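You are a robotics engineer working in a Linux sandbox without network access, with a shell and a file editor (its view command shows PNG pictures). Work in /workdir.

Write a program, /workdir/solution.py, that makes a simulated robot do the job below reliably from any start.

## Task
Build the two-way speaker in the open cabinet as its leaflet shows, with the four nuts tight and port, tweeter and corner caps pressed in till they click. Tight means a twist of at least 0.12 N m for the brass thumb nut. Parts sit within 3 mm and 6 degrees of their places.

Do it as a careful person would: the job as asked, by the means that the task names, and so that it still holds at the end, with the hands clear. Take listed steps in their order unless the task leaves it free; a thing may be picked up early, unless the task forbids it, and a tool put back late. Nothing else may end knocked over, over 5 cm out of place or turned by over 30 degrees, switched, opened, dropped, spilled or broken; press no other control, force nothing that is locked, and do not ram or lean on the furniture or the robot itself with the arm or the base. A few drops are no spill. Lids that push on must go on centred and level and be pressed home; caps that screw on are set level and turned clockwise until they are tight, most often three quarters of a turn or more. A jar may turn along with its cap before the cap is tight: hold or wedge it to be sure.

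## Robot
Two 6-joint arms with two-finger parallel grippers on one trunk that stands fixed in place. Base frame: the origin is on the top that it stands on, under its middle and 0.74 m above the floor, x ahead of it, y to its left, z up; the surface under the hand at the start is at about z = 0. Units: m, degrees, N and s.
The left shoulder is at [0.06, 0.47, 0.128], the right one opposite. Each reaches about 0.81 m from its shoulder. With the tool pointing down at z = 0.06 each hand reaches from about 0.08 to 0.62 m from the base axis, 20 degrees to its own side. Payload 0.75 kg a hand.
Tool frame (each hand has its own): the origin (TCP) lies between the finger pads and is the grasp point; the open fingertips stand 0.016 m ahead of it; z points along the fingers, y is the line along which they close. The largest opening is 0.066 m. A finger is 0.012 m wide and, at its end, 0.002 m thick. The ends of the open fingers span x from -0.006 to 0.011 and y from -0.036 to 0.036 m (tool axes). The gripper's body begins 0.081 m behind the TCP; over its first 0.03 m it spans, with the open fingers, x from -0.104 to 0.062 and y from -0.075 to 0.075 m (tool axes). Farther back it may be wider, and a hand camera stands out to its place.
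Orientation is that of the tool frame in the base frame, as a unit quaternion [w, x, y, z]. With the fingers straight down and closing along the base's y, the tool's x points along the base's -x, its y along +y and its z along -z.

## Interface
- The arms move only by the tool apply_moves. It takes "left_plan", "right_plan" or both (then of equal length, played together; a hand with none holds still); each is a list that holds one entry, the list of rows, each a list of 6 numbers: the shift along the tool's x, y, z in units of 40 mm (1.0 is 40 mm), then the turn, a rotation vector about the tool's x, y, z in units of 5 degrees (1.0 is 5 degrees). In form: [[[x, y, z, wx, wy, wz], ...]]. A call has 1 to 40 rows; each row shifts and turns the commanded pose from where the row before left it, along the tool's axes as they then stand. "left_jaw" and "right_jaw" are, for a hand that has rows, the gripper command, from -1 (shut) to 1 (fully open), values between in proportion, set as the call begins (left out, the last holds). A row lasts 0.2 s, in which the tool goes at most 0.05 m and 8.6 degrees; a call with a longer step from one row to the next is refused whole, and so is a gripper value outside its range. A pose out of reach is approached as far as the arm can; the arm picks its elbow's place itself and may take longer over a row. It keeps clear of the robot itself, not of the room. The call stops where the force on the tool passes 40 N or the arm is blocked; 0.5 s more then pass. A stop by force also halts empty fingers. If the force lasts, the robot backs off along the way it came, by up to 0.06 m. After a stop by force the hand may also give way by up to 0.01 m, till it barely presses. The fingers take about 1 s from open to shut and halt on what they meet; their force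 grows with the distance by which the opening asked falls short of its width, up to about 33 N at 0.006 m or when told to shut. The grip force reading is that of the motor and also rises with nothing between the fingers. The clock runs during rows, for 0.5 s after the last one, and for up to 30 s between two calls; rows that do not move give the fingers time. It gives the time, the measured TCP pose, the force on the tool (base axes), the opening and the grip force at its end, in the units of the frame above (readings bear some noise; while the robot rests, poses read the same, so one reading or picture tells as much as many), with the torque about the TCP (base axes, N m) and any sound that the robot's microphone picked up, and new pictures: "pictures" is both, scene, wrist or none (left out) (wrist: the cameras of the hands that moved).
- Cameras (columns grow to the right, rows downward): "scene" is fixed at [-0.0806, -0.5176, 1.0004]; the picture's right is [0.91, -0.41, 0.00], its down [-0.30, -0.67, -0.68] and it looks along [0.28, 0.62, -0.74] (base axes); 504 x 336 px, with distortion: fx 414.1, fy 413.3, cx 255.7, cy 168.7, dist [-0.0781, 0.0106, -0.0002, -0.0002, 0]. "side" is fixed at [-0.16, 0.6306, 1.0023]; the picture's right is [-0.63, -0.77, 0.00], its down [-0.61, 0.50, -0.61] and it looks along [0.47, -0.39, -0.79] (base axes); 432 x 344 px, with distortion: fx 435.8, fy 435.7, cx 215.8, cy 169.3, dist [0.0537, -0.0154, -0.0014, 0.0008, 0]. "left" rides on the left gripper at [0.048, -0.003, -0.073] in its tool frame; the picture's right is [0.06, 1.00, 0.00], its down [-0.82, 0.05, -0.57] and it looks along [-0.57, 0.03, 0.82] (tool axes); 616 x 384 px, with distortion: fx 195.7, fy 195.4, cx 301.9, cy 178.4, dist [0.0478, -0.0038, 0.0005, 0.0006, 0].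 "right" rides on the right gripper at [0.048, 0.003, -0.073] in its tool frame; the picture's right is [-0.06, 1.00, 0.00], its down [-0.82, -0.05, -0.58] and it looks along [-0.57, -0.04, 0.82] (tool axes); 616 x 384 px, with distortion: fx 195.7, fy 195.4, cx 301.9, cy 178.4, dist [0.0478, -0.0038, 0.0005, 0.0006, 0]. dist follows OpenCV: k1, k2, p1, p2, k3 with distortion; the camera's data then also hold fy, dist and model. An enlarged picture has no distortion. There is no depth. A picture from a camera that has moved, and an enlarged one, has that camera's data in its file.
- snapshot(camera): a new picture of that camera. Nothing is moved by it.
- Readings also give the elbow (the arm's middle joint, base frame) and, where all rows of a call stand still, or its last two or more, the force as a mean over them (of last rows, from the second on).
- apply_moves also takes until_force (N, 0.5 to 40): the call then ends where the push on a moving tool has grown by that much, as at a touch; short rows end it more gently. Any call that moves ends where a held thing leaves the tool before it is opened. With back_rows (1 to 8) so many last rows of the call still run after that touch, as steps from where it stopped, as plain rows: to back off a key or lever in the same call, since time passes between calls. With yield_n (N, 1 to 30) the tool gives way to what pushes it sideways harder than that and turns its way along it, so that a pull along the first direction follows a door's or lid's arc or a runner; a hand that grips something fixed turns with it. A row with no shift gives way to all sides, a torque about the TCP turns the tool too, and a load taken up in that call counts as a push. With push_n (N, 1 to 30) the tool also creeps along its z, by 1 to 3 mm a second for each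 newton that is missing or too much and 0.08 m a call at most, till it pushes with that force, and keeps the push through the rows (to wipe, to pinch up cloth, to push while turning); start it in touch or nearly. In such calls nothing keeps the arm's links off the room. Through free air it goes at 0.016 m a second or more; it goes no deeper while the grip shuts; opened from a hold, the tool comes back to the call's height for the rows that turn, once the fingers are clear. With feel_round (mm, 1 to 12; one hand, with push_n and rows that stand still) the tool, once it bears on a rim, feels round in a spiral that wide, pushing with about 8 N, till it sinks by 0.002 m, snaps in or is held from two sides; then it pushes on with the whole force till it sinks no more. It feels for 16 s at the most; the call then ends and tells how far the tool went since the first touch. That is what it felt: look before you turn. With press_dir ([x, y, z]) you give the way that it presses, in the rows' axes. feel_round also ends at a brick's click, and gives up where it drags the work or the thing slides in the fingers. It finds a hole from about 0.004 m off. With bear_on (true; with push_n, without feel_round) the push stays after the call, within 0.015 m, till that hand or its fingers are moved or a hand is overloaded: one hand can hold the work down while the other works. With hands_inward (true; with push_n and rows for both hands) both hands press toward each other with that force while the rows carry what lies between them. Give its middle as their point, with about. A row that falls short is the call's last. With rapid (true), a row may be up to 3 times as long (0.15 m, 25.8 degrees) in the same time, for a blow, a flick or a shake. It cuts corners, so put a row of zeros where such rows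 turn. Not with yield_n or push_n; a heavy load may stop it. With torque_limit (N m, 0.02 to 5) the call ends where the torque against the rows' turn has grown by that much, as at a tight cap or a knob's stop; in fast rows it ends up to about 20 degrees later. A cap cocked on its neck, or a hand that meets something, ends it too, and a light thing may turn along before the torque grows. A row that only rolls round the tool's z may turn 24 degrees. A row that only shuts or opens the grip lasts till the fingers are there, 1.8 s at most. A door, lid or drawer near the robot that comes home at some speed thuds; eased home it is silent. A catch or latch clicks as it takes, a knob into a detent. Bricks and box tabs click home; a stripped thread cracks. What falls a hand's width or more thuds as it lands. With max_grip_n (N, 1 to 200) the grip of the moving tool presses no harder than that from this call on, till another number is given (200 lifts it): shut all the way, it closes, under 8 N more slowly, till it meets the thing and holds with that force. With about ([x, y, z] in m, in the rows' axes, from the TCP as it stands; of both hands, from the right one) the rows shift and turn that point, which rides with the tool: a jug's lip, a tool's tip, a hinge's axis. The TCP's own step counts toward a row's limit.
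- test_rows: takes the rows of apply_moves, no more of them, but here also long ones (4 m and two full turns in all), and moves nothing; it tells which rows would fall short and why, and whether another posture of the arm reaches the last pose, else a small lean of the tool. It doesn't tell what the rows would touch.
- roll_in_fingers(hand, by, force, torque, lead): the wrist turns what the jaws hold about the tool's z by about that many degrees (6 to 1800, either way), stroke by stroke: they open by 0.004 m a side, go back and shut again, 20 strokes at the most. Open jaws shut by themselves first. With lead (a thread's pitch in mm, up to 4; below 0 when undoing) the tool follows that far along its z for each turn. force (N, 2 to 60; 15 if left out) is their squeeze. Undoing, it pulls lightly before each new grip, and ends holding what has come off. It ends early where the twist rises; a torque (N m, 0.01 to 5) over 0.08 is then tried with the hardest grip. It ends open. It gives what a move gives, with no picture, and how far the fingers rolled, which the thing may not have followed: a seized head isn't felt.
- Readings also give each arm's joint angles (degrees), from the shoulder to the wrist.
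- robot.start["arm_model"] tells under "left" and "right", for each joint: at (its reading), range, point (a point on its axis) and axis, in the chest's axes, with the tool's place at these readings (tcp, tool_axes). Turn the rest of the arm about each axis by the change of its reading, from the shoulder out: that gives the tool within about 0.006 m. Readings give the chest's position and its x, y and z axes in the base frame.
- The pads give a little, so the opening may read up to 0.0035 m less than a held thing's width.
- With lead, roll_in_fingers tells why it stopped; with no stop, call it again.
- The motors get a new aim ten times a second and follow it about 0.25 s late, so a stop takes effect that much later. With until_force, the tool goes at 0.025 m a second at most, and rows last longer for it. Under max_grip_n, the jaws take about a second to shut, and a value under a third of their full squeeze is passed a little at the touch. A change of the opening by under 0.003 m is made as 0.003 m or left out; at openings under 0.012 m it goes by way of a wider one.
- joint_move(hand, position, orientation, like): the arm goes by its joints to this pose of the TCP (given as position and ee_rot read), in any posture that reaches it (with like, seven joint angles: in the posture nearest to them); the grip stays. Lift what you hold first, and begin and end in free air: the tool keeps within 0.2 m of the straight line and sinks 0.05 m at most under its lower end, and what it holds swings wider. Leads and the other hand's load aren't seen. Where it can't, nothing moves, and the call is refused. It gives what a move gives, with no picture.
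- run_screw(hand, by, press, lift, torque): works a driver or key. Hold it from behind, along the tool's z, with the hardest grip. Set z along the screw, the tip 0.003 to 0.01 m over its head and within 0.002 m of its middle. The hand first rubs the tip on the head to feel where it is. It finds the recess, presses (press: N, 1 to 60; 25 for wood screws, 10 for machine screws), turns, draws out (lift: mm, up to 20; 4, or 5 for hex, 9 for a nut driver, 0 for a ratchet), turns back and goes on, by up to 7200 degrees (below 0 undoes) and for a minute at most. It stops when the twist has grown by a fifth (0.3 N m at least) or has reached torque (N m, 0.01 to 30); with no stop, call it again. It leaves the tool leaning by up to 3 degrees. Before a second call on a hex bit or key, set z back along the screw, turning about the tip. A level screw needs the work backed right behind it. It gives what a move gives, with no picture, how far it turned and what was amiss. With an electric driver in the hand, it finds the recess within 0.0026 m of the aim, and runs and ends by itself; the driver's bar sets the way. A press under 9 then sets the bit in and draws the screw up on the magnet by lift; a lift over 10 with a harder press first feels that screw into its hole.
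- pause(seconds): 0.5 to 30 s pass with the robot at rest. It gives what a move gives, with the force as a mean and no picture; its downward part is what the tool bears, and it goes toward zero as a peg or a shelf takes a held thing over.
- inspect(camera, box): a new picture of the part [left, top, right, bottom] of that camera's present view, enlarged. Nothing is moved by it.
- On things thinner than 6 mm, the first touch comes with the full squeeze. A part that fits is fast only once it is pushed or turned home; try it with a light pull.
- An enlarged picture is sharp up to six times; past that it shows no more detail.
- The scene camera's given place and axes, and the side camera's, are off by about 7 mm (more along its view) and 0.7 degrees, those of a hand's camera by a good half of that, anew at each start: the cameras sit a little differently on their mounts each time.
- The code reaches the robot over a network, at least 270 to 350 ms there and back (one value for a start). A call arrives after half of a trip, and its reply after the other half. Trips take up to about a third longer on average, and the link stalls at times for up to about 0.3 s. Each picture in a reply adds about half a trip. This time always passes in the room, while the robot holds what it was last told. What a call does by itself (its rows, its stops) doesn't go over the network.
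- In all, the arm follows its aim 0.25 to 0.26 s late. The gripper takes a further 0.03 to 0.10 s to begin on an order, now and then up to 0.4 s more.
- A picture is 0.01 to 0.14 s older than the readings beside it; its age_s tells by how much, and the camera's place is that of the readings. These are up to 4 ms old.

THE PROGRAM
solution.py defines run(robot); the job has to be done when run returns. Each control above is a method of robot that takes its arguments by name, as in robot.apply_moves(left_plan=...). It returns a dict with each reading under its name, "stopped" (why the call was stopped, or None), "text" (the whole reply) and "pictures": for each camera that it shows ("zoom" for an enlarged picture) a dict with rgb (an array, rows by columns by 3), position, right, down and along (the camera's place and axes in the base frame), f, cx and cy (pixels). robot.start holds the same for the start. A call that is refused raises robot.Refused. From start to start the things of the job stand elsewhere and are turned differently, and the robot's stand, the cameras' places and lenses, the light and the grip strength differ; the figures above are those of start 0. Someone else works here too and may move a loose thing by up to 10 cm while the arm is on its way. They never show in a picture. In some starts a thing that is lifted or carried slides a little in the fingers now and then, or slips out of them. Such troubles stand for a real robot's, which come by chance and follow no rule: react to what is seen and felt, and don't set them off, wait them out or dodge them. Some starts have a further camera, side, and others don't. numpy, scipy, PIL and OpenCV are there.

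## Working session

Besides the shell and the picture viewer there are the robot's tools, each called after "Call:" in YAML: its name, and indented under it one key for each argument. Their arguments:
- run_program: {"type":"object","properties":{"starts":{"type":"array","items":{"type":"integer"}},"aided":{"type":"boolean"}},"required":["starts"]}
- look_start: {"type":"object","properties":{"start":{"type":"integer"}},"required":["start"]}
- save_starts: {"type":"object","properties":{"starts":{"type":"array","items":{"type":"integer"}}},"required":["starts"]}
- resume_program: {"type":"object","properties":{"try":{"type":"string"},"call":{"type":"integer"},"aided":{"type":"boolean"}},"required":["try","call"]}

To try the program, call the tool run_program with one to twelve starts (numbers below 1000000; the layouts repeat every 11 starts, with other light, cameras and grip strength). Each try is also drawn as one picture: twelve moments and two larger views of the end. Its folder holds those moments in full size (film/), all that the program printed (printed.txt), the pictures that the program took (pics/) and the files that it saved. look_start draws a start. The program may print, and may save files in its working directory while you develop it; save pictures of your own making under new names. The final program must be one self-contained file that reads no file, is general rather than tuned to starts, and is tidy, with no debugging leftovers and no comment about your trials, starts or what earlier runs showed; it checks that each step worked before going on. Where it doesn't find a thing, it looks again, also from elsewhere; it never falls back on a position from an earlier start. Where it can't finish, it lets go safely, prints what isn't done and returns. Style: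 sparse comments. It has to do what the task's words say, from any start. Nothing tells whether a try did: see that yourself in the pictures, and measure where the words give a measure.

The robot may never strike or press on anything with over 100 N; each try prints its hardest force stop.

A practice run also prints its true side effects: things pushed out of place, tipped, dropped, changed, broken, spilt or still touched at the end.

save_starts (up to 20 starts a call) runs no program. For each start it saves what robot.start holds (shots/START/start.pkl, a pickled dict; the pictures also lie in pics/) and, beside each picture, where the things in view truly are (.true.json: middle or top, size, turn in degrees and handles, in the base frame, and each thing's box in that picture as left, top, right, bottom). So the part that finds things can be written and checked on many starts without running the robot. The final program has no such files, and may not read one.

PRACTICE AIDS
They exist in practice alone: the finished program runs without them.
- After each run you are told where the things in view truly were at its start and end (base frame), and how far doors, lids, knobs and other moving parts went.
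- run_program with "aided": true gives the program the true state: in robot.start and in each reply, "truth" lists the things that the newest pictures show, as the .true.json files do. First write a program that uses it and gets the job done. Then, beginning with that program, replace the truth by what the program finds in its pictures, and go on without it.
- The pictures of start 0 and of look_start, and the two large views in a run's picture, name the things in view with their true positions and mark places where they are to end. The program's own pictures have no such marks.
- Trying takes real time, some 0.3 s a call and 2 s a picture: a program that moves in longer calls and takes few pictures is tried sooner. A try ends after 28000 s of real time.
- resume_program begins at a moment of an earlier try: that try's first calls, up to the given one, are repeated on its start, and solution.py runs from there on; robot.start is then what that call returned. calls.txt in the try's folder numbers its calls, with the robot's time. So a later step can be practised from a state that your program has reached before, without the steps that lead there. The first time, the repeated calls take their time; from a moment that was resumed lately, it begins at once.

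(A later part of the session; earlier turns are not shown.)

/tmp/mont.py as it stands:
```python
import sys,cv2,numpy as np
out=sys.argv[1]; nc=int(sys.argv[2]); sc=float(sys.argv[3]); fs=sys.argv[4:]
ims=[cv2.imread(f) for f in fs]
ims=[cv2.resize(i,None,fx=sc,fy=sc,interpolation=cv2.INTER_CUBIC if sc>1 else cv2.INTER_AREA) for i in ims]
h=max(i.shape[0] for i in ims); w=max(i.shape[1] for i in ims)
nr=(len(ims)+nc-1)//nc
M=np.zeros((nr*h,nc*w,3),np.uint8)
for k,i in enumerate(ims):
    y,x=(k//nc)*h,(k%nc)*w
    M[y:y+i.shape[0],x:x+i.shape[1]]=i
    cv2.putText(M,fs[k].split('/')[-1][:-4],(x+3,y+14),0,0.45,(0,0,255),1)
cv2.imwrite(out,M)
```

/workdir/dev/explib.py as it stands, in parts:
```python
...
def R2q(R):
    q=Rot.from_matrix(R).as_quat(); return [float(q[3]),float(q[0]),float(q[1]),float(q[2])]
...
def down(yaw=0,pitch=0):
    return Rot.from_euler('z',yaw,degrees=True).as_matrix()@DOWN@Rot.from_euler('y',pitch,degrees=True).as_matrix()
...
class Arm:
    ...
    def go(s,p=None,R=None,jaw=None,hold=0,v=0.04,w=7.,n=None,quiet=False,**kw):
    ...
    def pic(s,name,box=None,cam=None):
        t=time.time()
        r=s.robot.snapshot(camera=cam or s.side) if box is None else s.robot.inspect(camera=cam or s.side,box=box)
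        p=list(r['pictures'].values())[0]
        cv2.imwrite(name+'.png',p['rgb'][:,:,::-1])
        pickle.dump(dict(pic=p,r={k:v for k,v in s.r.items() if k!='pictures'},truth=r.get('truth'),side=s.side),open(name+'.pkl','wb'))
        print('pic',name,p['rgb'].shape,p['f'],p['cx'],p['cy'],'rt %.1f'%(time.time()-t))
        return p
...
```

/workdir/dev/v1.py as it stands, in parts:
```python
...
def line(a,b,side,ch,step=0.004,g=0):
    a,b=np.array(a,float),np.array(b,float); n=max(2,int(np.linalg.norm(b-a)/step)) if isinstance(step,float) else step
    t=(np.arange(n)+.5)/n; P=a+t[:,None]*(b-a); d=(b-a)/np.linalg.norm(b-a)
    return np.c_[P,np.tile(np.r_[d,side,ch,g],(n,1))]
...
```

View /tmp/m.png

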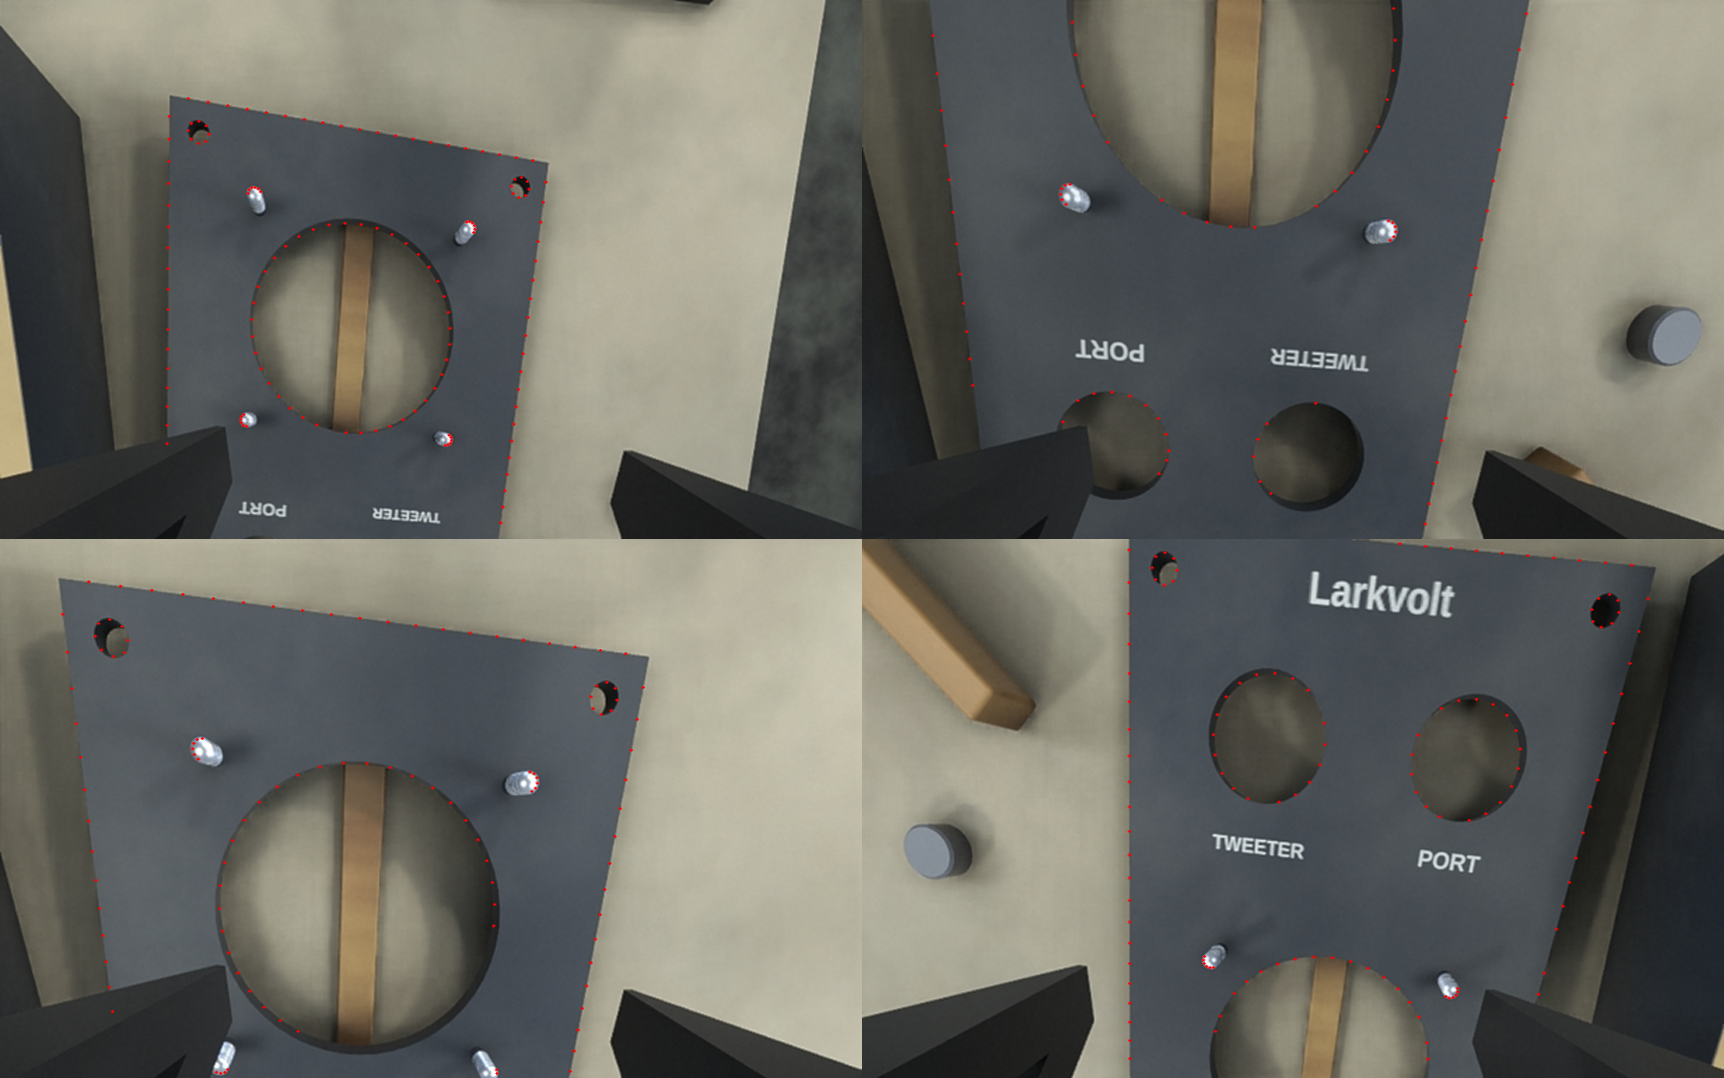

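```bash
cd /workdir
cat > dev/e3.py <<'E'
def run(robot):
    L=Arm(robot,'left'); Rr=Arm(robot,'right')
    rng=np.random.default_rng(1)
    C=[t for t in robot.start['truth'] if 'cabinet' in t['name']][0]; print(C); C=np.array(C['centre'])
    L.go([0.3,0.25,0.28],down(-40))
    n=0
    while n<45:
        yaw=rng.uniform(-200,100); 
        R=Rot.from_rotvec(np.radians(np.r_[rng.normal(size=2)*9,0])).as_matrix()@down(yaw,rng.uniform(0,25))
        d=rng.uniform(0.06,0.2)
        cam=np.r_[C[:2],0.08]+rng.normal(size=3)*[.02,.02,0]-(R@np.array([-.3,0,.95]))*(d+0.08)
        p=cam-R@np.array([.048,0,-.073])
        if p[2]<0.15 or p[0]>0.42: continue
        w=p-R[:,2]*0.2-np.array([.06,.47,.128])
        if np.linalg.norm(w)>0.58: continue
        r=robot.joint_move(hand='left',position=[float(x) for x in p],orientation=R2q(R),like=[40,10,0,80,0,90,0]) if 0 else None
        rv=Rot.from_matrix(R@L.cR.T).as_rotvec()
        y0=getattr(L,'yaw',-40)
        if abs(yaw-y0)>120: L.go([C[0],C[1],0.22],down((yaw+y0)/2),quiet=True)
        L.yaw=yaw
        L.go(p,R,hold=2); L.pic(f'k{n}'); n+=1
    L.go([0.3,0.2,0.25],down(-40))
    L.go([0.25,0.06,0.2],down(0)); 
    Rr.go([0.25,-0.2,0.2],down(45)); Rr.go([0.25,-0.16,0.2],down(90,-50)); Rr.pic('g0'); Rr.pic('g0z',[200,60,410,280])
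    L.go([0.25,0.06,0.2],down(-90),); Rr.pic('g1'); Rr.pic('g1z',[200,60,410,280])
    L.go(jaw=0.2,hold=6); Rr.pic('g2z',[200,60,410,280])
    L.go([0.25,0.06,0.2],down(90-180),jaw=-1,hold=6); Rr.pic('g3z',[200,60,410,280])
    for i,j in enumerate((-1,-.5,0,.5,1)):
        L.go(jaw=j,hold=6); L.pic(f'f{i}'); L.pic(f'f{i}z',[200,100,410,230]); print(L.r['left_opening'])
E
cat dev/explib.py dev/e3.py > solution.py
```

```text
(no output)
```

Call:
run_program:
  starts: [7,4,10,8]
  aided: true

```text
start 7: the program ran to its end; ended at 263 s after 134 calls; force stops 0; side effects: none; picture: runs/006_start7/film.png
truly, at the start (base frame, m): open speaker cabinet middle [0.335, 0.198, 0.049], turned -89.0 degrees; crossover board middle [0.108, 0.225, 0.013], turned -178.0 degrees; wooden brace middle [0.448, 0.514, 0.015], turned -135.0 degrees; damping block middle [0.65, -0.077, 0.015], turned 93.0 degrees; damping block middle [0.441, -0.107, 0.015], turned -91.0 degrees; speaker baffle middle [0.336, 0.366, 0.026], turned -94.0 degrees; square woofer middle [0.248, 0.034, 0.028], turned 82.0 degrees; orange washer middle [0.093, 0.004, 0.003], turned -88.0 degrees; orange washer middle [0.423, -0.053, 0.003], turned -139.0 degrees; orange washer middle [0.486, 0.099, 0.003], turned 165.0 degrees; orange washer middle [0.151, 0.115, 0.003], turned 144.0 degrees; port tube middle [0.357, -0.113, 0.024], turned -92.0 degrees; dome tweeter middle [0.439, 0.018, 0.014], turned -104.0 degrees; brass thumb nut middle [0.559, -0.126, 0.006], turned 18.0 degrees; grey corner cap middle [0.119, 0.305, 0.007], turned -10.0 degrees; brass thumb nut middle [0.5, -0.023, 0.006], turned 180.0 degrees
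truly, at the end (base frame, m): open speaker cabinet middle [0.335, 0.198, 0.049], turned -89.0 degrees; crossover board middle [0.108, 0.225, 0.013], turned -178.0 degrees; wooden brace middle [0.448, 0.514, 0.015], turned -135.0 degrees; damping block middle [0.65, -0.077, 0.015], turned 93.0 degrees; damping block middle [0.441, -0.107, 0.015], turned -91.0 degrees; speaker baffle middle [0.336, 0.366, 0.026], turned -94.0 degrees; square woofer middle [0.248, 0.034, 0.028], turned 82.0 degrees; orange washer middle [0.093, 0.004, 0.003], turned -88.0 degrees; orange washer middle [0.423, -0.053, 0.003], turned -139.0 degrees; orange washer middle [0.486, 0.099, 0.003], turned 165.0 degrees; orange washer middle [0.151, 0.115, 0.003], turned 144.0 degrees; port tube middle [0.357, -0.113, 0.024], turned -92.0 degrees; dome tweeter middle [0.439, 0.018, 0.014], turned -104.0 degrees; brass thumb nut middle [0.559, -0.126, 0.006], turned 18.0 degrees; grey corner cap middle [0.119, 0.305, 0.007], turned -10.0 degrees; brass thumb nut middle [0.5, -0.023, 0.006], turned 180.0 degrees
.1 93.6  4.1] None t 226.0 rt 1.8
go [0.25 0.06 0.2 ] err mm [-2.5 10.3  0.4] deg [-0.57 -0.69 -3.32] F [-2.9, 7.8, -3.4] q [65.1 15.8  0.  74.3 -0.4 89.2 61.7] None t 228.0 rt 1.0
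go [ 0.25 -0.2   0.2 ] err mm [ 0.3 -4.1 -0.7] deg [-0.55 -0.48 -0.18] F [-3.9, -4.8, -2.6] q [ 54.8  -5.7   0.  102.   -0.6  83.9  10. ] None t 230.5 rt 1.3
go [ 0.25 -0.16  0.2 ] err mm [ 0.8  0.6 -1.9] deg [-0.86 -0.65  0.24] F [2.1, 2.9, 1.5] q [ 40.1 -17.5   0.  127.7  52.2  46.7 -79.9] None t 233.3 rt 1.5
pic g0 (384, 616, 3) 195.7 301.9 178.4 rt 1.1
pic g0z (385, 616, 3) 347.0 302.8 206.8 rt 0.7
go [0.25 0.06 0.2 ] err mm [-3.9  7.9  0.5] deg [-0.65 -0.65 -2.43] F [-0.3, 2.1, -0.1] q [ 65.4  16.1   0.   73.9  -0.4  89.2 -27.2] None t 237.8 rt 2.4
pic g1 (384, 616, 3) 195.7 301.9 178.4 rt 0.7
pic g1z (385, 616, 3) 347.0 302.8 206.8 rt 0.7
go [0.25 0.06 0.2 ] err mm [-4.1  7.8  0.5] deg [-0.65 -0.65 -2.92] F [-2.9, 4.3, -2.3] q [ 65.4  16.1   0.   73.9  -0.3  89.2 -27.6] None t 241.6 rt 1.5
pic g2z (385, 616, 3) 347.0 302.8 206.8 rt 0.6
go [0.25 0.06 0.2 ] err mm [-4.   7.8  0.5] deg [-0.57 -0.89 -2.92] F [-3.1, 3.4, -0.7] q [ 65.4  16.1   0.   73.9  -0.5  89.2 -27.5] None t 244.7 rt 1.5
pic g3z (385, 616, 3) 347.0 302.8 206.8 rt 0.6
go [0.25 0.06 0.2 ] err mm [-4.   7.8  0.5] deg [-0.57 -0.89 -2.92] F [-0.8, 4.0, -1.8] q [ 65.4  16.1   0.   73.9  -0.5  89.2 -27.5] None t 247.5 rt 1.1
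pic f0 (384, 616, 3) 195.7 301.9 178.4 rt 0.8
pic f0z (385, 616, 3) 581.6 299.3 231.8 rt 0.7
0.0
go [0.25 0.06 0.2 ] err mm [-4.2  7.8  0.5] deg [-0.65 -0.81 -3.  ] F [-2.0, 4.5, -1.6] q [ 65.4  16.1   0.   73.9  -0.5  89.2 -27.5] None t 251.0 rt 1.5
pic f1 (384, 616, 3) 195.7 301.9 178.4 rt 0.7
pic f1z (385, 616, 3) 581.6 299.3 231.8 rt 0.6
0.0161
go [0.25 0.06 0.2 ] err mm [-4.3  7.7  0.5] deg [-0.65 -0.81 -3.  ] F [-2.4, 4.1, -1.6] q [ 65.4  16.1   0.   73.9  -0.4  89.2 -27.5] None t 254.5 rt 1.5
pic f2 (384, 616, 3) 195.7 301.9 178.4 rt 0.7
pic f2z (385, 616, 3) 581.6 299.3 231.8 rt 0.7
0.033
go [0.25 0.06 0.2 ] err mm [-4.6  7.3  0.4] deg [-0.65 -0.65 -3.  ] F [-1.4, 4.7, -1.7] q [ 65.4  16.1   0.   73.9  -0.4  89.2 -27.5] None t 257.9 rt 1.3
pic f3 (384, 616, 3) 195.7 301.9 178.4 rt 0.6
pic f3z (385, 616, 3) 581.6 299.3 231.8 rt 0.6
0.049
go [0.25 0.06 0.2 ] err mm [-4.2  7.5  0.4] deg [-0.57 -0.89 -3.  ] F [-3.0, 4.7, -2.3] q [ 65.4  16.1   0.   73.9  -0.5  89.2 -27.5] None t 261.4 rt 1.3
pic f4 (384, 616, 3) 195.7 301.9 178.4 rt 0.8
pic f4z (385, 616, 3) 581.6 299.3 231.8 rt 0.7
0.066

start 4: the program ran to its end; ended at 270 s after 134 calls; force stops 0; side effects: none; picture: runs/006_start4/film.png
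truly, at the start (base frame, m): open speaker cabinet middle [0.36, 0.19, 0.049], turned -90.0 degrees; crossover board middle [0.161, 0.248, 0.013], turned -158.0 degrees; wooden brace middle [0.455, 0.469, 0.015], turned -8.0 degrees; damping block middle [0.181, 0.151, 0.015], turned 109.0 degrees; damping block middle [0.617, -0.112, 0.015], turned 161.0 degrees; speaker baffle middle [0.358, 0.349, 0.026], turned -89.0 degrees; square woofer middle [0.341, 0.039, 0.028], turned 177.0 degrees; orange washer middle [0.266, -0.169, 0.003], turned 6.0 degrees; orange washer middle [0.257, -0.104, 0.003], turned 25.0 degrees; orange washer middle [0.263, 0.054, 0.003], turned 153.0 degrees; orange washer middle [0.491, -0.075, 0.003], turned 130.0 degrees; port tube middle [0.435, -0.127, 0.024], turned 30.0 degrees; dome tweeter middle [0.186, 0.061, 0.014], turned 168.0 degrees; brass thumb nut middle [0.43, 0.054, 0.006], turned -122.0 degrees; grey corner cap middle [0.274, 0.515, 0.007], turned -4.0 degrees; brass thumb nut middle [0.149, -0.15, 0.006], turned 70.0 degrees
truly, at the end (base frame, m): open speaker cabinet middle [0.36, 0.19, 0.049], turned -90.0 degrees; crossover board middle [0.161, 0.248, 0.013], turned -158.0 degrees; wooden brace middle [0.455, 0.469, 0.015], turned -8.0 degrees; damping block middle [0.181, 0.151, 0.015], turned 109.0 degrees; damping block middle [0.617, -0.112, 0.015], turned 161.0 degrees; speaker baffle middle [0.358, 0.349, 0.026], turned -89.0 degrees; square woofer middle [0.341, 0.039, 0.028], turned 177.0 degrees; orange washer middle [0.266, -0.169, 0.003], turned 6.0 degrees; orange washer middle [0.257, -0.104, 0.003], turned 25.0 degrees; orange washer middle [0.263, 0.054, 0.003], turned 153.0 degrees;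 orange washer middle [0.491, -0.075, 0.003], turned 130.0 degrees; port tube middle [0.435, -0.127, 0.024], turned 30.0 degrees; dome tweeter middle [0.186, 0.061, 0.014], turned 168.0 degrees; brass thumb nut middle [0.43, 0.054, 0.006], turned -122.0 degrees; grey corner cap middle [0.274, 0.515, 0.007], turned -4.0 degrees; brass thumb nut middle [0.149, -0.15, 0.006], turned 70.0 degrees
.8 -0.6 94.2  7.6] None t 232.0 rt 3.0
go [0.25 0.06 0.2 ] err mm [-2.7  5.4 -2.2] deg [ 0.69 -0.46 -0.8 ] F [-3.9, 7.4, -2.6] q [65.5 17.6  0.  72.1 -0.7 90.8 64.6] None t 234.0 rt 1.5
go [ 0.25 -0.2   0.2 ] err mm [-1.4 -2.5  1.6] deg [-0.5  -0.58 -0.44] F [-1.7, -4.2, -2.2] q [ 55.3  -5.7   0.  101.7  -0.8  84.2  10.7] None t 236.6 rt 1.7
go [ 0.25 -0.16  0.2 ] err mm [-0.3  0.1 -4.2] deg [-1.29 -0.21  0.26] F [4.3, 3.0, 0.9] q [ 40.2 -17.4   0.  127.8  51.9  46.9 -79.5] None t 239.5 rt 1.8
pic g0 (384, 616, 3) 195.7 301.9 178.4 rt 1.0
pic g0z (385, 616, 3) 347.0 302.8 206.8 rt 0.8
go [0.25 0.06 0.2 ] err mm [-0.6  1.5 -2.3] deg [ 0.57 -0.57 -0.16] F [-2.9, 6.8, -2.8] q [ 65.4  18.5   0.   70.8  -0.8  91.1 -24.8] None t 244.1 rt 2.5
pic g1 (384, 616, 3) 195.7 301.9 178.4 rt 0.7
pic g1z (385, 616, 3) 347.0 302.8 206.8 rt 0.8
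go [0.25 0.06 0.2 ] err mm [-0.1  1.7 -2.3] deg [ 0.57 -0.73 -0.16] F [-0.9, 1.4, 0.0] q [ 65.5  18.5   0.   70.8  -0.9  91.  -24.9] None t 247.8 rt 1.4
pic g2z (385, 616, 3) 347.0 302.8 206.8 rt 0.6
go [0.25 0.06 0.2 ] err mm [-0.2  1.9 -2.3] deg [ 0.73 -0.73 -0.16] F [-2.6, 7.7, -4.0] q [ 65.4  18.5   0.   70.8  -0.9  91.1 -24.9] None t 251.0 rt 1.5
pic g3z (385, 616, 3) 347.0 302.8 206.8 rt 0.6
go [0.25 0.06 0.2 ] err mm [-0.2  1.9 -2.3] deg [ 0.73 -0.73 -0.16] F [-3.4, 7.9, -3.7] q [ 65.4  18.5   0.   70.8  -0.9  91.1 -24.9] None t 253.8 rt 1.3
pic f0 (384, 616, 3) 195.7 301.9 178.4 rt 0.6
pic f0z (385, 616, 3) 581.6 299.3 231.8 rt 0.7
0.0
go [0.25 0.06 0.2 ] err mm [-0.4  1.6 -2.2] deg [ 0.57 -0.57 -0.16] F [1.3, -3.6, 1.6] q [ 65.5  18.5   0.   70.8  -0.8  91.1 -24.9] None t 258.2 rt 1.9
pic f1 (384, 616, 3) 195.7 301.9 178.4 rt 0.9
pic f1z (385, 616, 3) 581.6 299.3 231.8 rt 0.6
0.016
go [0.25 0.06 0.2 ] err mm [ 0.2  1.8 -2. ] deg [ 0.73 -0.73 -0.16] F [-0.5, 2.9, -1.5] q [ 65.5  18.5   0.   70.8  -1.   91.1 -24.9] None t 261.7 rt 1.2
pic f2 (384, 616, 3) 195.7 301.9 178.4 rt 0.6
pic f2z (385, 616, 3) 581.6 299.3 231.8 rt 0.6
0.033
go [0.25 0.06 0.2 ] err mm [ 0.1  1.7 -2. ] deg [ 0.57 -0.73 -0.16] F [1.3, -2.4, 2.2] q [ 65.5  18.5   0.   70.8  -0.9  91.  -24.9] None t 265.2 rt 1.5
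pic f3 (384, 616, 3) 195.7 301.9 178.4 rt 0.7
pic f3z (385, 616, 3) 581.6 299.3 231.8 rt 0.7
0.049
go [0.25 0.06 0.2 ] err mm [ 0.   1.6 -2. ] deg [ 0.57 -0.73 -0.16] F [0.1, -3.6, 1.8] q [ 65.5  18.5   0.   70.8  -0.9  91.  -24.9] None t 268.8 rt 1.6
pic f4 (384, 616, 3) 195.7 301.9 178.4 rt 0.7
pic f4z (385, 616, 3) 581.6 299.3 231.8 rt 0.6
0.066

start 10: the program ran to its end; ended at 274 s after 134 calls; force stops 0; side effects: none; picture: runs/006_start10/film.png
truly, at the start (base frame, m): open speaker cabinet middle [0.378, 0.242, 0.049], turned -93.0 degrees; crossover board middle [0.101, 0.162, 0.013], turned -27.0 degrees; wooden brace middle [0.494, 0.545, 0.015], turned 156.0 degrees; damping block middle [0.479, 0.124, 0.015], turned -98.0 degrees; damping block middle [0.49, 0.05, 0.015], turned -90.0 degrees; speaker baffle middle [0.369, 0.422, 0.026], turned -91.0 degrees; square woofer middle [0.374, 0.097, 0.028], turned -83.0 degrees; orange washer middle [0.287, 0.037, 0.003], turned 67.0 degrees; orange washer middle [0.372, -0.127, 0.003], turned 143.0 degrees; orange washer middle [0.265, -0.105, 0.003], turned 96.0 degrees; orange washer middle [0.396, 0.015, 0.003], turned -135.0 degrees; port tube middle [0.479, -0.017, 0.024], turned 53.0 degrees; dome tweeter middle [0.155, -0.14, 0.014], turned -126.0 degrees; brass thumb nut middle [0.179, 0.357, 0.006], turned 52.0 degrees; grey corner cap middle [0.208, 0.273, 0.007], turned 106.0 degrees; brass thumb nut middle [0.272, 0.138, 0.006], turned 95.0 degrees
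truly, at the end (base frame, m): open speaker cabinet middle [0.378, 0.242, 0.049], turned -93.0 degrees; crossover board middle [0.101, 0.162, 0.013], turned -27.0 degrees; wooden brace middle [0.494, 0.545, 0.015], turned 156.0 degrees; damping block middle [0.479, 0.124, 0.015], turned -98.0 degrees; damping block middle [0.49, 0.05, 0.015], turned -90.0 degrees; speaker baffle middle [0.369, 0.422, 0.026], turned -91.0 degrees; square woofer middle [0.374, 0.097, 0.028], turned -83.0 degrees; orange washer middle [0.287, 0.037, 0.003], turned 67.0 degrees; orange washer middle [0.372, -0.127, 0.003], turned 143.0 degrees; orange washer middle [0.265, -0.105, 0.003], turned 96.0 degrees; orange washer middle [0.396, 0.015, 0.003], turned -135.0 degrees; port tube middle [0.479, -0.017, 0.024], turned 53.0 degrees; dome tweeter middle [0.155, -0.14, 0.014], turned -126.0 degrees; brass thumb nut middle [0.179, 0.357, 0.006], turned 52.0 degrees; grey corner cap middle [0.208, 0.273, 0.007], turned 106.0 degrees; brass thumb nut middle [0.272, 0.138, 0.006], turned 95.0 degrees
 85.3 -1.  93.9  8. ] None t 236.1 rt 2.6
go [0.25 0.06 0.2 ] err mm [-0.6  2.6 -2. ] deg [ 0.69 -0.8  -0.46] F [-3.5, 8.6, -3.7] q [65.5 18.2  0.  71.1 -1.  90.9 64.9] None t 238.2 rt 1.0
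go [ 0.25 -0.2   0.2 ] err mm [-1.9 -3.5  2.2] deg [-0.29 -0.49 -0.08] F [-3.4, -4.7, -2.5] q [ 55.2  -6.    0.  101.9  -0.6  84.2  10.3] None t 240.7 rt 1.2
go [ 0.25 -0.16  0.2 ] err mm [1.4 0.7 0.7] deg [-0.78 -1.01  0.06] F [-0.4, 2.2, 1.2] q [ 40.1 -17.8   0.  127.4  51.8  46.7 -79.4] None t 243.6 rt 1.6
pic g0 (384, 616, 3) 195.7 301.9 178.4 rt 0.7
pic g0z (385, 616, 3) 347.0 302.8 206.8 rt 0.7
go [0.25 0.06 0.2 ] err mm [-1.   1.3 -1.9] deg [ 0.49 -0.65 -0.16] F [-1.6, 3.7, -1.1] q [ 65.6  18.4   0.   71.   -0.9  90.9 -24.6] None t 248.2 rt 2.3
pic g1 (384, 616, 3) 195.7 301.9 178.4 rt 0.7
pic g1z (385, 616, 3) 347.0 302.8 206.8 rt 0.7
go [0.25 0.06 0.2 ] err mm [-0.9  1.2 -1.9] deg [ 0.49 -0.81 -0.16] F [1.2, -1.8, 2.9] q [ 65.6  18.4   0.   71.   -0.9  90.9 -24.7] None t 252.1 rt 1.2
pic g2z (385, 616, 3) 347.0 302.8 206.8 rt 0.6
go [0.25 0.06 0.2 ] err mm [-0.8  1.2 -1.9] deg [ 0.49 -0.81 -0.16] F [0.2, -2.1, 2.3] q [ 65.6  18.4   0.   71.   -0.9  90.8 -24.7] None t 255.3 rt 1.3
pic g3z (385, 616, 3) 347.0 302.8 206.8 rt 0.8
go [0.25 0.06 0.2 ] err mm [-0.8  1.2 -1.9] deg [ 0.49 -0.81 -0.16] F [-0.1, -2.0, 1.8] q [ 65.6  18.4   0.   71.   -0.9  90.8 -24.7] None t 258.2 rt 1.3
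pic f0 (384, 616, 3) 195.7 301.9 178.4 rt 0.7
pic f0z (385, 616, 3) 581.6 299.3 231.8 rt 0.6
0.0
go [0.25 0.06 0.2 ] err mm [-0.6  1.2 -2.2] deg [ 0.49 -0.81 -0.16] F [0.5, -1.4, 1.9] q [ 65.6  18.4   0.   71.   -1.   90.8 -24.7] None t 261.8 rt 1.6
pic f1 (384, 616, 3) 195.7 301.9 178.4 rt 0.7
pic f1z (385, 616, 3) 581.6 299.3 231.8 rt 0.7
0.016
go [0.25 0.06 0.2 ] err mm [-0.5  1.1 -2.2] deg [ 0.49 -0.81 -0.16] F [1.2, -1.6, 2.4] q [ 65.6  18.4   0.   71.   -1.   90.8 -24.7] None t 265.4 rt 1.4
pic f2 (384, 616, 3) 195.7 301.9 178.4 rt 0.6
pic f2z (385, 616, 3) 581.6 299.3 231.8 rt 0.6
0.033
go [0.25 0.06 0.2 ] err mm [-0.5  1.1 -2.2] deg [ 0.41 -0.89 -0.16] F [1.3, -1.7, 2.2] q [ 65.6  18.4   0.   71.   -1.   90.7 -24.7] None t 268.9 rt 1.3
pic f3 (384, 616, 3) 195.7 301.9 178.4 rt 0.7
pic f3z (385, 616, 3) 581.6 299.3 231.8 rt 0.6
0.049
go [0.25 0.06 0.2 ] err mm [-0.5  1.2 -2.2] deg [ 0.49 -0.81 -0.16] F [-2.9, 4.7, -2.2] q [ 65.6  18.4   0.   71.   -1.   90.8 -24.7] None t 272.7 rt 1.6
pic f4 (384, 616, 3) 195.7 301.9 178.4 rt 0.7
pic f4z (385, 616, 3) 581.6 299.3 231.8 rt 0.6
0.066

start 8: the program ran to its end; ended at 262 s after 134 calls; force stops 0; side effects: none; picture: runs/006_start8/film.png
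truly, at the start (base frame, m): open speaker cabinet middle [0.318, 0.188, 0.049], turned 92.0 degrees; crossover board middle [0.357, -0.172, 0.013], turned 3.0 degrees; wooden brace middle [0.089, 0.258, 0.015], turned 80.0 degrees; damping block middle [0.481, 0.072, 0.015], turned -87.0 degrees; damping block middle [0.494, -0.007, 0.015], turned -108.0 degrees; speaker baffle middle [0.361, 0.401, 0.025], turned -6.0 degrees; square woofer middle [0.357, 0.022, 0.028], turned -91.0 degrees; orange washer middle [0.122, -0.031, 0.003], turned -177.0 degrees; orange washer middle [0.201, 0.017, 0.003], turned -56.0 degrees; orange washer middle [0.135, 0.065, 0.003], turned -159.0 degrees; orange washer middle [0.206, -0.054, 0.003], turned -157.0 degrees; port tube middle [0.336, -0.085, 0.024], turned -63.0 degrees; dome tweeter middle [0.523, -0.119, 0.014], turned -79.0 degrees; brass thumb nut middle [0.087, 0.026, 0.006], turned 155.0 degrees; grey corner cap middle [0.244, 0.472, 0.007], turned -110.0 degrees; brass thumb nut middle [0.506, 0.127, 0.006], turned -142.0 degrees
truly, at the end (base frame, m): open speaker cabinet middle [0.318, 0.188, 0.049], turned 92.0 degrees; crossover board middle [0.357, -0.172, 0.013], turned 3.0 degrees; wooden brace middle [0.089, 0.258, 0.015], turned 80.0 degrees; damping block middle [0.481, 0.072, 0.015], turned -87.0 degrees; damping block middle [0.494, -0.007, 0.015], turned -108.0 degrees; speaker baffle middle [0.361, 0.401, 0.025], turned -6.0 degrees; square woofer middle [0.357, 0.022, 0.028], turned -91.0 degrees; orange washer middle [0.122, -0.031, 0.003], turned -177.0 degrees; orange washer middle [0.201, 0.017, 0.003], turned -56.0 degrees; orange washer middle [0.135, 0.065, 0.003], turned -159.0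 degrees; orange washer middle [0.206, -0.054, 0.003], turned -157.0 degrees; port tube middle [0.336, -0.085, 0.024], turned -63.0 degrees; dome tweeter middle [0.523, -0.119, 0.014], turned -79.0 degrees; brass thumb nut middle [0.087, 0.026, 0.006], turned 155.0 degrees; grey corner cap middle [0.244, 0.472, 0.007], turned -110.0 degrees; brass thumb nut middle [0.506, 0.127, 0.006], turned -142.0 degrees
0.  93.1  4.1] None t 224.2 rt 1.2
go [0.25 0.06 0.2 ] err mm [-3.   9.8  1.7] deg [-0.57 -0.69 -3.09] F [-2.8, 6.0, -3.1] q [65.1 15.9  0.  73.9 -0.4 89.5 62. ] None t 226.2 rt 1.1
go [ 0.25 -0.2   0.2 ] err mm [ 0.8 -4.8 -0.1] deg [-0.59 -0.37 -0.44] F [-3.3, -4.7, -3.3] q [ 54.7  -5.7   0.  102.   -0.7  84.   10.2] None t 228.6 rt 1.4
go [ 0.25 -0.16  0.2 ] err mm [ 0.8  0.1 -0.4] deg [-1.04 -0.69 -0.05] F [1.4, 3.1, 1.4] q [ 40.2 -17.8   0.  127.4  51.4  46.8 -79. ] None t 231.5 rt 1.5
pic g0 (384, 616, 3) 195.7 301.9 178.4 rt 0.9
pic g0z (385, 616, 3) 347.0 302.8 206.8 rt 0.7
go [0.25 0.06 0.2 ] err mm [-3.4  6.7  1.4] deg [-0.49 -0.97 -2.75] F [-2.5, 5.6, -2.9] q [ 65.5  16.3   0.   73.3  -0.7  89.5 -27.3] None t 235.9 rt 2.2
pic g1 (384, 616, 3) 195.7 301.9 178.4 rt 0.7
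pic g1z (385, 616, 3) 347.0 302.8 206.8 rt 0.6
go [0.25 0.06 0.2 ] err mm [-3.   6.   1.4] deg [-0.73 -1.05 -2.75] F [0.6, -1.0, 2.4] q [ 65.5  16.3   0.   73.3  -0.6  89.3 -27.4] None t 239.6 rt 1.3
pic g2z (385, 616, 3) 347.0 302.8 206.8 rt 0.7
go [0.25 0.06 0.2 ] err mm [-3.   6.6  1.5] deg [-0.49 -1.13 -2.75] F [-3.3, 5.9, -1.5] q [ 65.5  16.3   0.   73.3  -0.8  89.5 -27.4] None t 243.0 rt 1.7
pic g3z (385, 616, 3) 347.0 302.8 206.8 rt 0.6
go [0.25 0.06 0.2 ] err mm [-3.   6.6  1.5] deg [-0.49 -1.13 -2.75] F [-1.5, 7.1, -3.0] q [ 65.5  16.3   0.   73.3  -0.8  89.5 -27.4] None t 245.7 rt 1.3
pic f0 (384, 616, 3) 195.7 301.9 178.4 rt 0.6
pic f0z (385, 616, 3) 581.6 299.3 231.8 rt 0.6
0.0
go [0.25 0.06 0.2 ] err mm [-3.   6.6  1.5] deg [-0.49 -1.13 -2.75] F [-1.2, 2.7, -0.4] q [ 65.5  16.3   0.   73.3  -0.8  89.5 -27.4] None t 250.0 rt 1.7
pic f1 (384, 616, 3) 195.7 301.9 178.4 rt 0.6
pic f1z (385, 616, 3) 581.6 299.3 231.8 rt 0.6
0.0158
go [0.25 0.06 0.2 ] err mm [-3.   6.6  1.5] deg [-0.49 -1.13 -2.75] F [-1.5, 1.8, -0.8] q [ 65.5  16.3   0.   73.3  -0.8  89.5 -27.4] None t 253.5 rt 1.5
pic f2 (384, 616, 3) 195.7 301.9 178.4 rt 0.7
pic f2z (385, 616, 3) 581.6 299.3 231.8 rt 0.6
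0.033
go [0.25 0.06 0.2 ] err mm [-3.   6.6  1.5] deg [-0.49 -1.13 -2.75] F [0.2, 2.5, -1.2] q [ 65.5  16.3   0.   73.3  -0.8  89.5 -27.4] None t 257.1 rt 1.5
pic f3 (384, 616, 3) 195.7 301.9 178.4 rt 0.6
pic f3z (385, 616, 3) 581.6 299.3 231.8 rt 0.6
0.0488
go [0.25 0.06 0.2 ] err mm [-3.   6.6  1.5] deg [-0.49 -1.13 -2.75] F [-0.7, 1.2, -1.5] q [ 65.5  16.3   0.   73.3  -0.8  89.5 -27.4] None t 260.5 rt 1.4
pic f4 (384, 616, 3) 195.7 301.9 178.4 rt 0.7
pic f4z (385, 616, 3) 581.6 299.3 231.8 rt 0.6
0.066
```

```bash
cd /workdir; grep "^go" runs/006_start7/printed.txt | cut -c1-175 | awk 'NR>=1' | sed 's/F \[[^]]*\]//' | awk '{print}' | head -34 | tail -22; ls -la --time-style=full-iso runs/006_start*/k0.png runs/006_start*/f4.png | awk '{print $7,$9}'; cd runs/006_start4; python3 /tmp/mont.py /tmp/m.png 3 1 g0.png g0z.png g1z.png g2z.png g3z.png f2.png
```

```text
go [0.2816 0.2076 0.1782] err mm [ 5.2  4.  -4.4] deg [-0.02  0.11 -2.81]  q [ 44.7 -17.5   0.  123.    9.3  48.7  86.6] None t 57.7 rt 1.6
go [0.3201 0.166  0.2414] err mm [ 0.8  4.6 -0. ] deg [-0.89 -0.25 -2.3 ]  q [ 58.   12.9   0.   73.1 -18.7 103.  -51.9] None t 65.1 rt 2.5
go [0.3617 0.2057 0.2055] err mm [ 5.1 -1.4 -8.8] deg [-0.09  0.95 -2.93]  q [ 36.2   5.9   0.   89.3   9.8  80.4 107.2] None t 73.1 rt 2.5
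go [0.3236 0.2302 0.1574] err mm [ 5.7  0.7 -7.7] deg [-0.31  0.68 -2.63]  q [ 33.4   3.    0.  102.9  15.3  76.7  61.9] None t 76.0 rt 1.5
go [0.3206 0.1702 0.2528] err mm [ 2.3  3.5 -8.1] deg [-0.41  0.68 -2.77]  q [43.2  1.4  0.  86.2 10.5 84.4 93.9] None t 78.3 rt 1.3
go [0.3285 0.2443 0.267 ] err mm [  7.3   0.3 -10.5] deg [-0.5   0.81 -2.56]  q [35.9  0.8  0.  83.9  6.1 97.3 41.8] None t 81.6 rt 1.7
go [0.3368 0.161  0.2078] err mm [0.6 3.5 0.4] deg [-0.94 -0.1  -2.4 ]  q [ 50.6  13.7   0.   76.1  -5.9  95.  -44.2] None t 86.4 rt 2.7
go [0.3626 0.2265 0.2553] err mm [  7.5  -1.1 -12.6] deg [-0.27  0.89 -2.68]  q [ 34.5   7.3   0.   78.4   7.6  94.9 -81.9] None t 88.9 rt 1.5
go [0.3374 0.2244 0.1826] err mm [ 6.2  0.2 -7.6] deg [-0.24  0.69 -3.33]  q [ 29.3  -1.7   0.  105.4  23.7  70.1  72.1] None t 96.7 rt 2.4
go [0.3391 0.2691 0.2018] err mm [ 9.4  0.4 -7.4] deg [-0.58  0.72 -2.77]  q [ 24.4  -5.8   0.  105.4  19.1  75.  -70.9] None t 103.6 rt 2.2
go [0.3043 0.1162 0.2335] err mm [-2.1  5.1  0.7] deg [-1.05 -0.57 -3.03]  q [ 60.5  17.    0.   66.9 -11.4 101.7 114.2] None t 110.7 rt 2.3
go [0.3306 0.186  0.1565] err mm [ 3.6  0.1 -8.9] deg [-0.04  0.75 -2.5 ]  q [ 52.5   4.6   0.  101.  -14.   69.2 -97.7] None t 119.7 rt 2.8
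go [0.2816 0.2165 0.1938] err mm [ 5.5  2.6 -5.4] deg [-0.34  0.08 -2.75]  q [  57.2  -16.     0.   118.3  -18.9   58.9 -124.2] None t 122.7 rt 1.7
go [0.3571 0.2076 0.1516] err mm [ 4.5 -1.7 -5.4] deg [-0.54  0.54 -3.31]  q [ 31.9   6.3   0.  100.2  20.1  69.9  23.7] None t 131.0 rt 2.6
go [0.3377 0.1872 0.2386] err mm [ 1.4  3.2 -0.3] deg [-1.16 -0.24 -2.81]  q [ 44.7   6.9   0.   79.4   0.6  93.5 -80. ] None t 137.4 rt 1.9
go [0.3462 0.1844 0.2509] err mm [0.4 2.2 0.5] deg [-1.02 -0.39 -3.25]  q [ 43.5  11.1   0.   71.4   2.4 100.6 -20.5] None t 140.9 rt 1.9
go [0.3257 0.2118 0.1817] err mm [ 5.2  0.4 -8.4] deg [-0.22  0.88 -3.32]  q [33.4  3.1  0.  99.  19.7 78.9 51.2] None t 145.3 rt 2.4
go [0.3531 0.2273 0.2315] err mm [ 2.2  1.1 -0.6] deg [-1.35 -0.36 -3.5 ]  q [29.4  4.1  0.  86.6 19.1 90.8 67.3] None t 147.6 rt 1.2
go [0.3284 0.2054 0.2409] err mm [ 5.7  0.6 -7. ] deg [-0.28  0.54 -3.29]  q [ 41.7  -4.3   0.   94.9   4.3  76.9 126.7] None t 150.8 rt 1.8
go [0.3797 0.1955 0.1906] err mm [ 1.4 -1.7  1.2] deg [-0.98 -0.13 -2.72]  q [ 38.1  21.7   0.   68.1   5.6 102.7 -49.2] None t 158.7 rt 2.1
go [0.347  0.1889 0.2721] err mm [ 5.2 -1.1 -8.7] deg [ 0.12  0.59 -3.18]  q [  43.3    3.2    0.    79.9    1.5   87.6 -140. ] None t 163.2 rt 2.3
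go [0.2984 0.1895 0.1745] err mm [ 4.6  1.6 -7.5] deg [-0.11  0.7  -3.24]  q [ 48.9  -1.9   0.  104.4   0.   69.7  37.6] None t 171.0 rt 2.4
17:40:47.565999986 runs/006_start10/f4.png
17:37:41.473992137 runs/006_start10/k0.png
17:40:57.202000392 runs/006_start4/f4.png
17:37:42.385992175 runs/006_start4/k0.png
17:40:46.653999948 runs/006_start7/f4.png
17:37:42.261992170 runs/006_start7/k0.png
17:40:45.933999917 runs/006_start8/f4.png
17:37:42.045992161 runs/006_start8/k0.png
```

View /tmp/m.png

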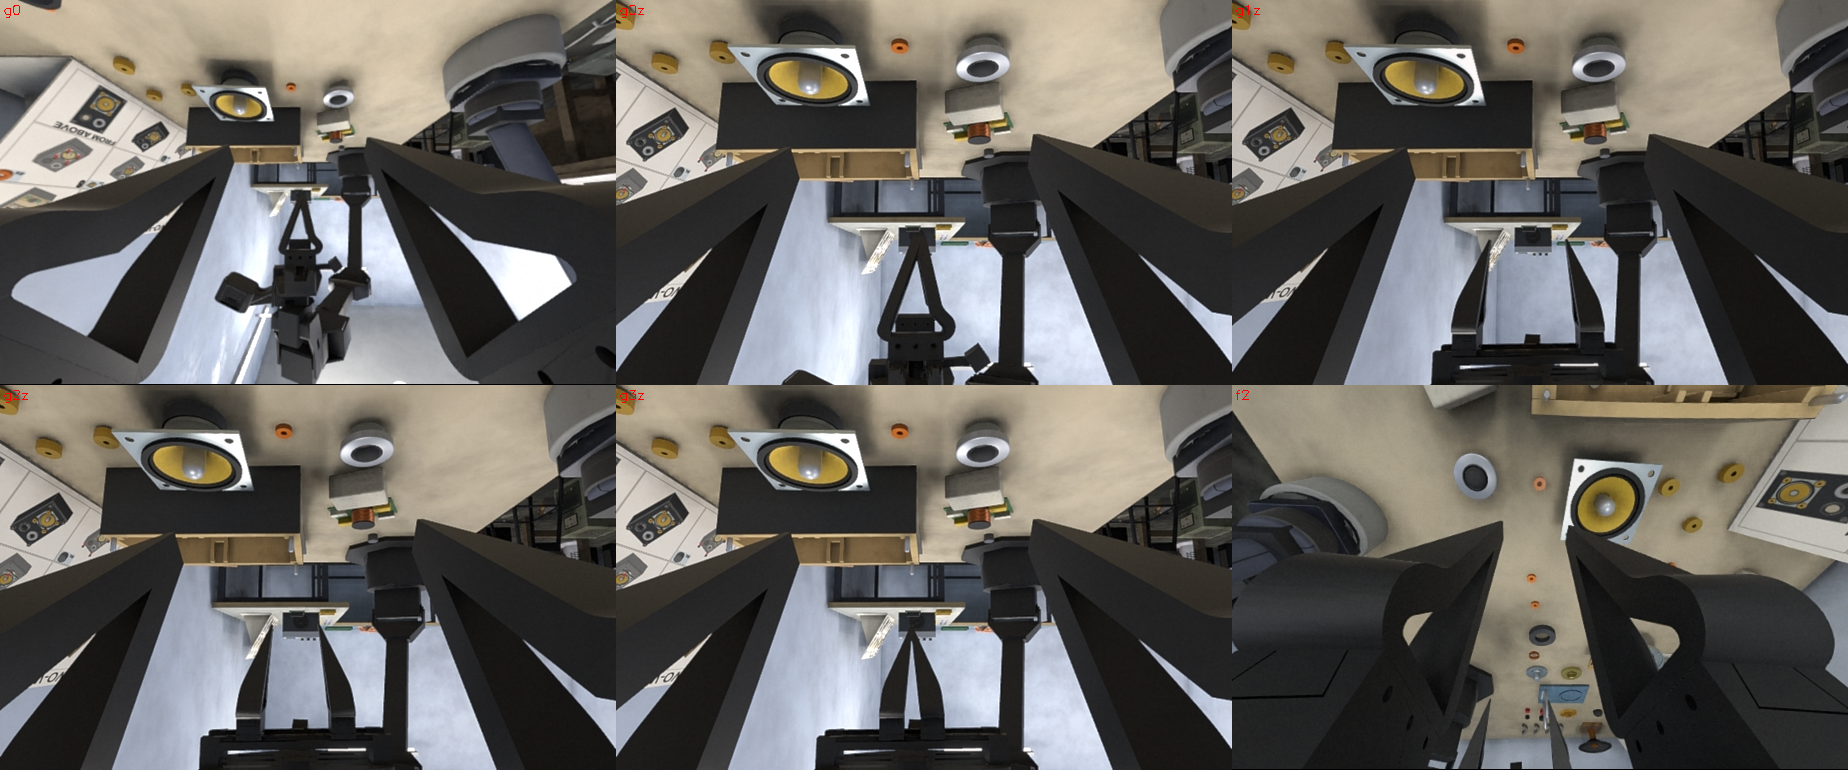

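```bash
cd /workdir; grep "^go" runs/006_start7/printed.txt | sed 's/F \[[^]]*\]//' | head -12 | cut -c1-150; python3 - <<'E'
import cv2,numpy as np
D='/workdir/runs/006_start4/'
ims=[]
for n in('g0z','g1z','g3z'):
    i=cv2.imread(D+n+'.png')[215:385,190:410].astype(float); i=(255*(i/255)**0.6).astype(np.uint8)
    i=cv2.resize(i,None,fx=3,fy=3,interpolation=cv2.INTER_CUBIC)
    for k in range(0,220,10): cv2.putText(i,str(k),(k*3-6,10),0,.28,(0,0,255)); cv2.line(i,(k*3,12),(k*3,510),(255,100,0),1) if k%20==0 else 0
    for k in range(0,170,10): cv2.putText(i,str(k),(0,k*3+3),0,.28,(0,0,255)); cv2.line(i,(20,k*3),(660,k*3),(255,100,0),1) if k%20==0 else 0
    ims.append(i)
cv2.imwrite('/tmp/m.png',np.hstack(ims))
E
```

```text
go [0.3  0.25 0.28] err mm [ 2.5 -1.1 -2.3] deg [0.6  0.64 0.48]  q [42.3 -4.7  0.  86.   0.1 99.6  2.8] None t 1.9 rt 1.3
go [0.3457 0.1741 0.1822] err mm [-0.8  1.9  1.1] deg [-0.25 -0.46 -0.36]  q [ 45.6  20.5   0.   71.7   0.6 102.7  10.5] None t 4.0 rt 1.4
go [0.3163 0.2338 0.241 ] err mm [ 1.9 -1.7 -5.4] deg [0.51 0.51 0.19]  q [  48.1   -7.3    0.    97.8   -9.7   81.3 -110.6] None t 10.5 rt 1.9
go [0.3374 0.2727 0.1547] err mm [ 1.3 -2.1 -4.7] deg [-0.16  0.89 -0.47]  q [ 23.   -7.7   0.  117.3  24.9  62.5 100.9] None t 20.3 rt 3.0
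go [0.3033 0.1528 0.202 ] err mm [-0.9  0.4  1. ] deg [-0.24  0.    0.08]  q [ 54.9  20.6   0.   68.7  -4.8 109.   87.3] None t 24.1 rt 1.9
go [0.3532 0.2379 0.2015] err mm [ 2.  -2.8 -7. ] deg [ 0.46  1.18 -0.21]  q [25.   3.3  0.  96.4 26.4 82.9 76.2] None t 27.1 rt 1.6
go [0.3239 0.1823 0.2457] err mm [-0.1  0.5  1.2] deg [-0.62 -0.29 -0.2 ]  q [ 46.6  11.    0.   72.5   1.7 103.4  92.8] None t 30.0 rt 1.4
go [0.3332 0.2072 0.2706] err mm [-0.2  0.  -2.9] deg [-0.03  0.38  0.03]  q [ 51.    8.5   0.   73.  -14.  105.1 -67.4] None t 37.4 rt 2.5
go [0.3189 0.1536 0.2598] err mm [1.6 3.9 0. ] deg [-1.34 -0.7  -3.02]  q [ 54.3  26.2   0.   49.6 -10.2 124.8 -26.3] None t 40.1 rt 1.5
go [0.347  0.1911 0.1978] err mm [  4.1  -1.  -10.3] deg [ 0.02  0.78 -2.93]  q [43.7 12.5  0.  81.7  0.3 91.1 31. ] None t 43.8 rt 2.0
go [0.3167 0.1444 0.1619] err mm [0.3 1.4 4.9] deg [-1.4  -0.63 -2.61]  q [ 62.4  22.2   0.   75.9 -23.2  99.8 -36.1] None t 48.1 rt 2.2
go [0.3515 0.1654 0.1957] err mm [-0.3  1.6  0.5] deg [-0.68 -0.3  -2.92]  q [44.4 17.5  0.  73.   3.7 97.3 71.1] None t 54.8 rt 2.1
```

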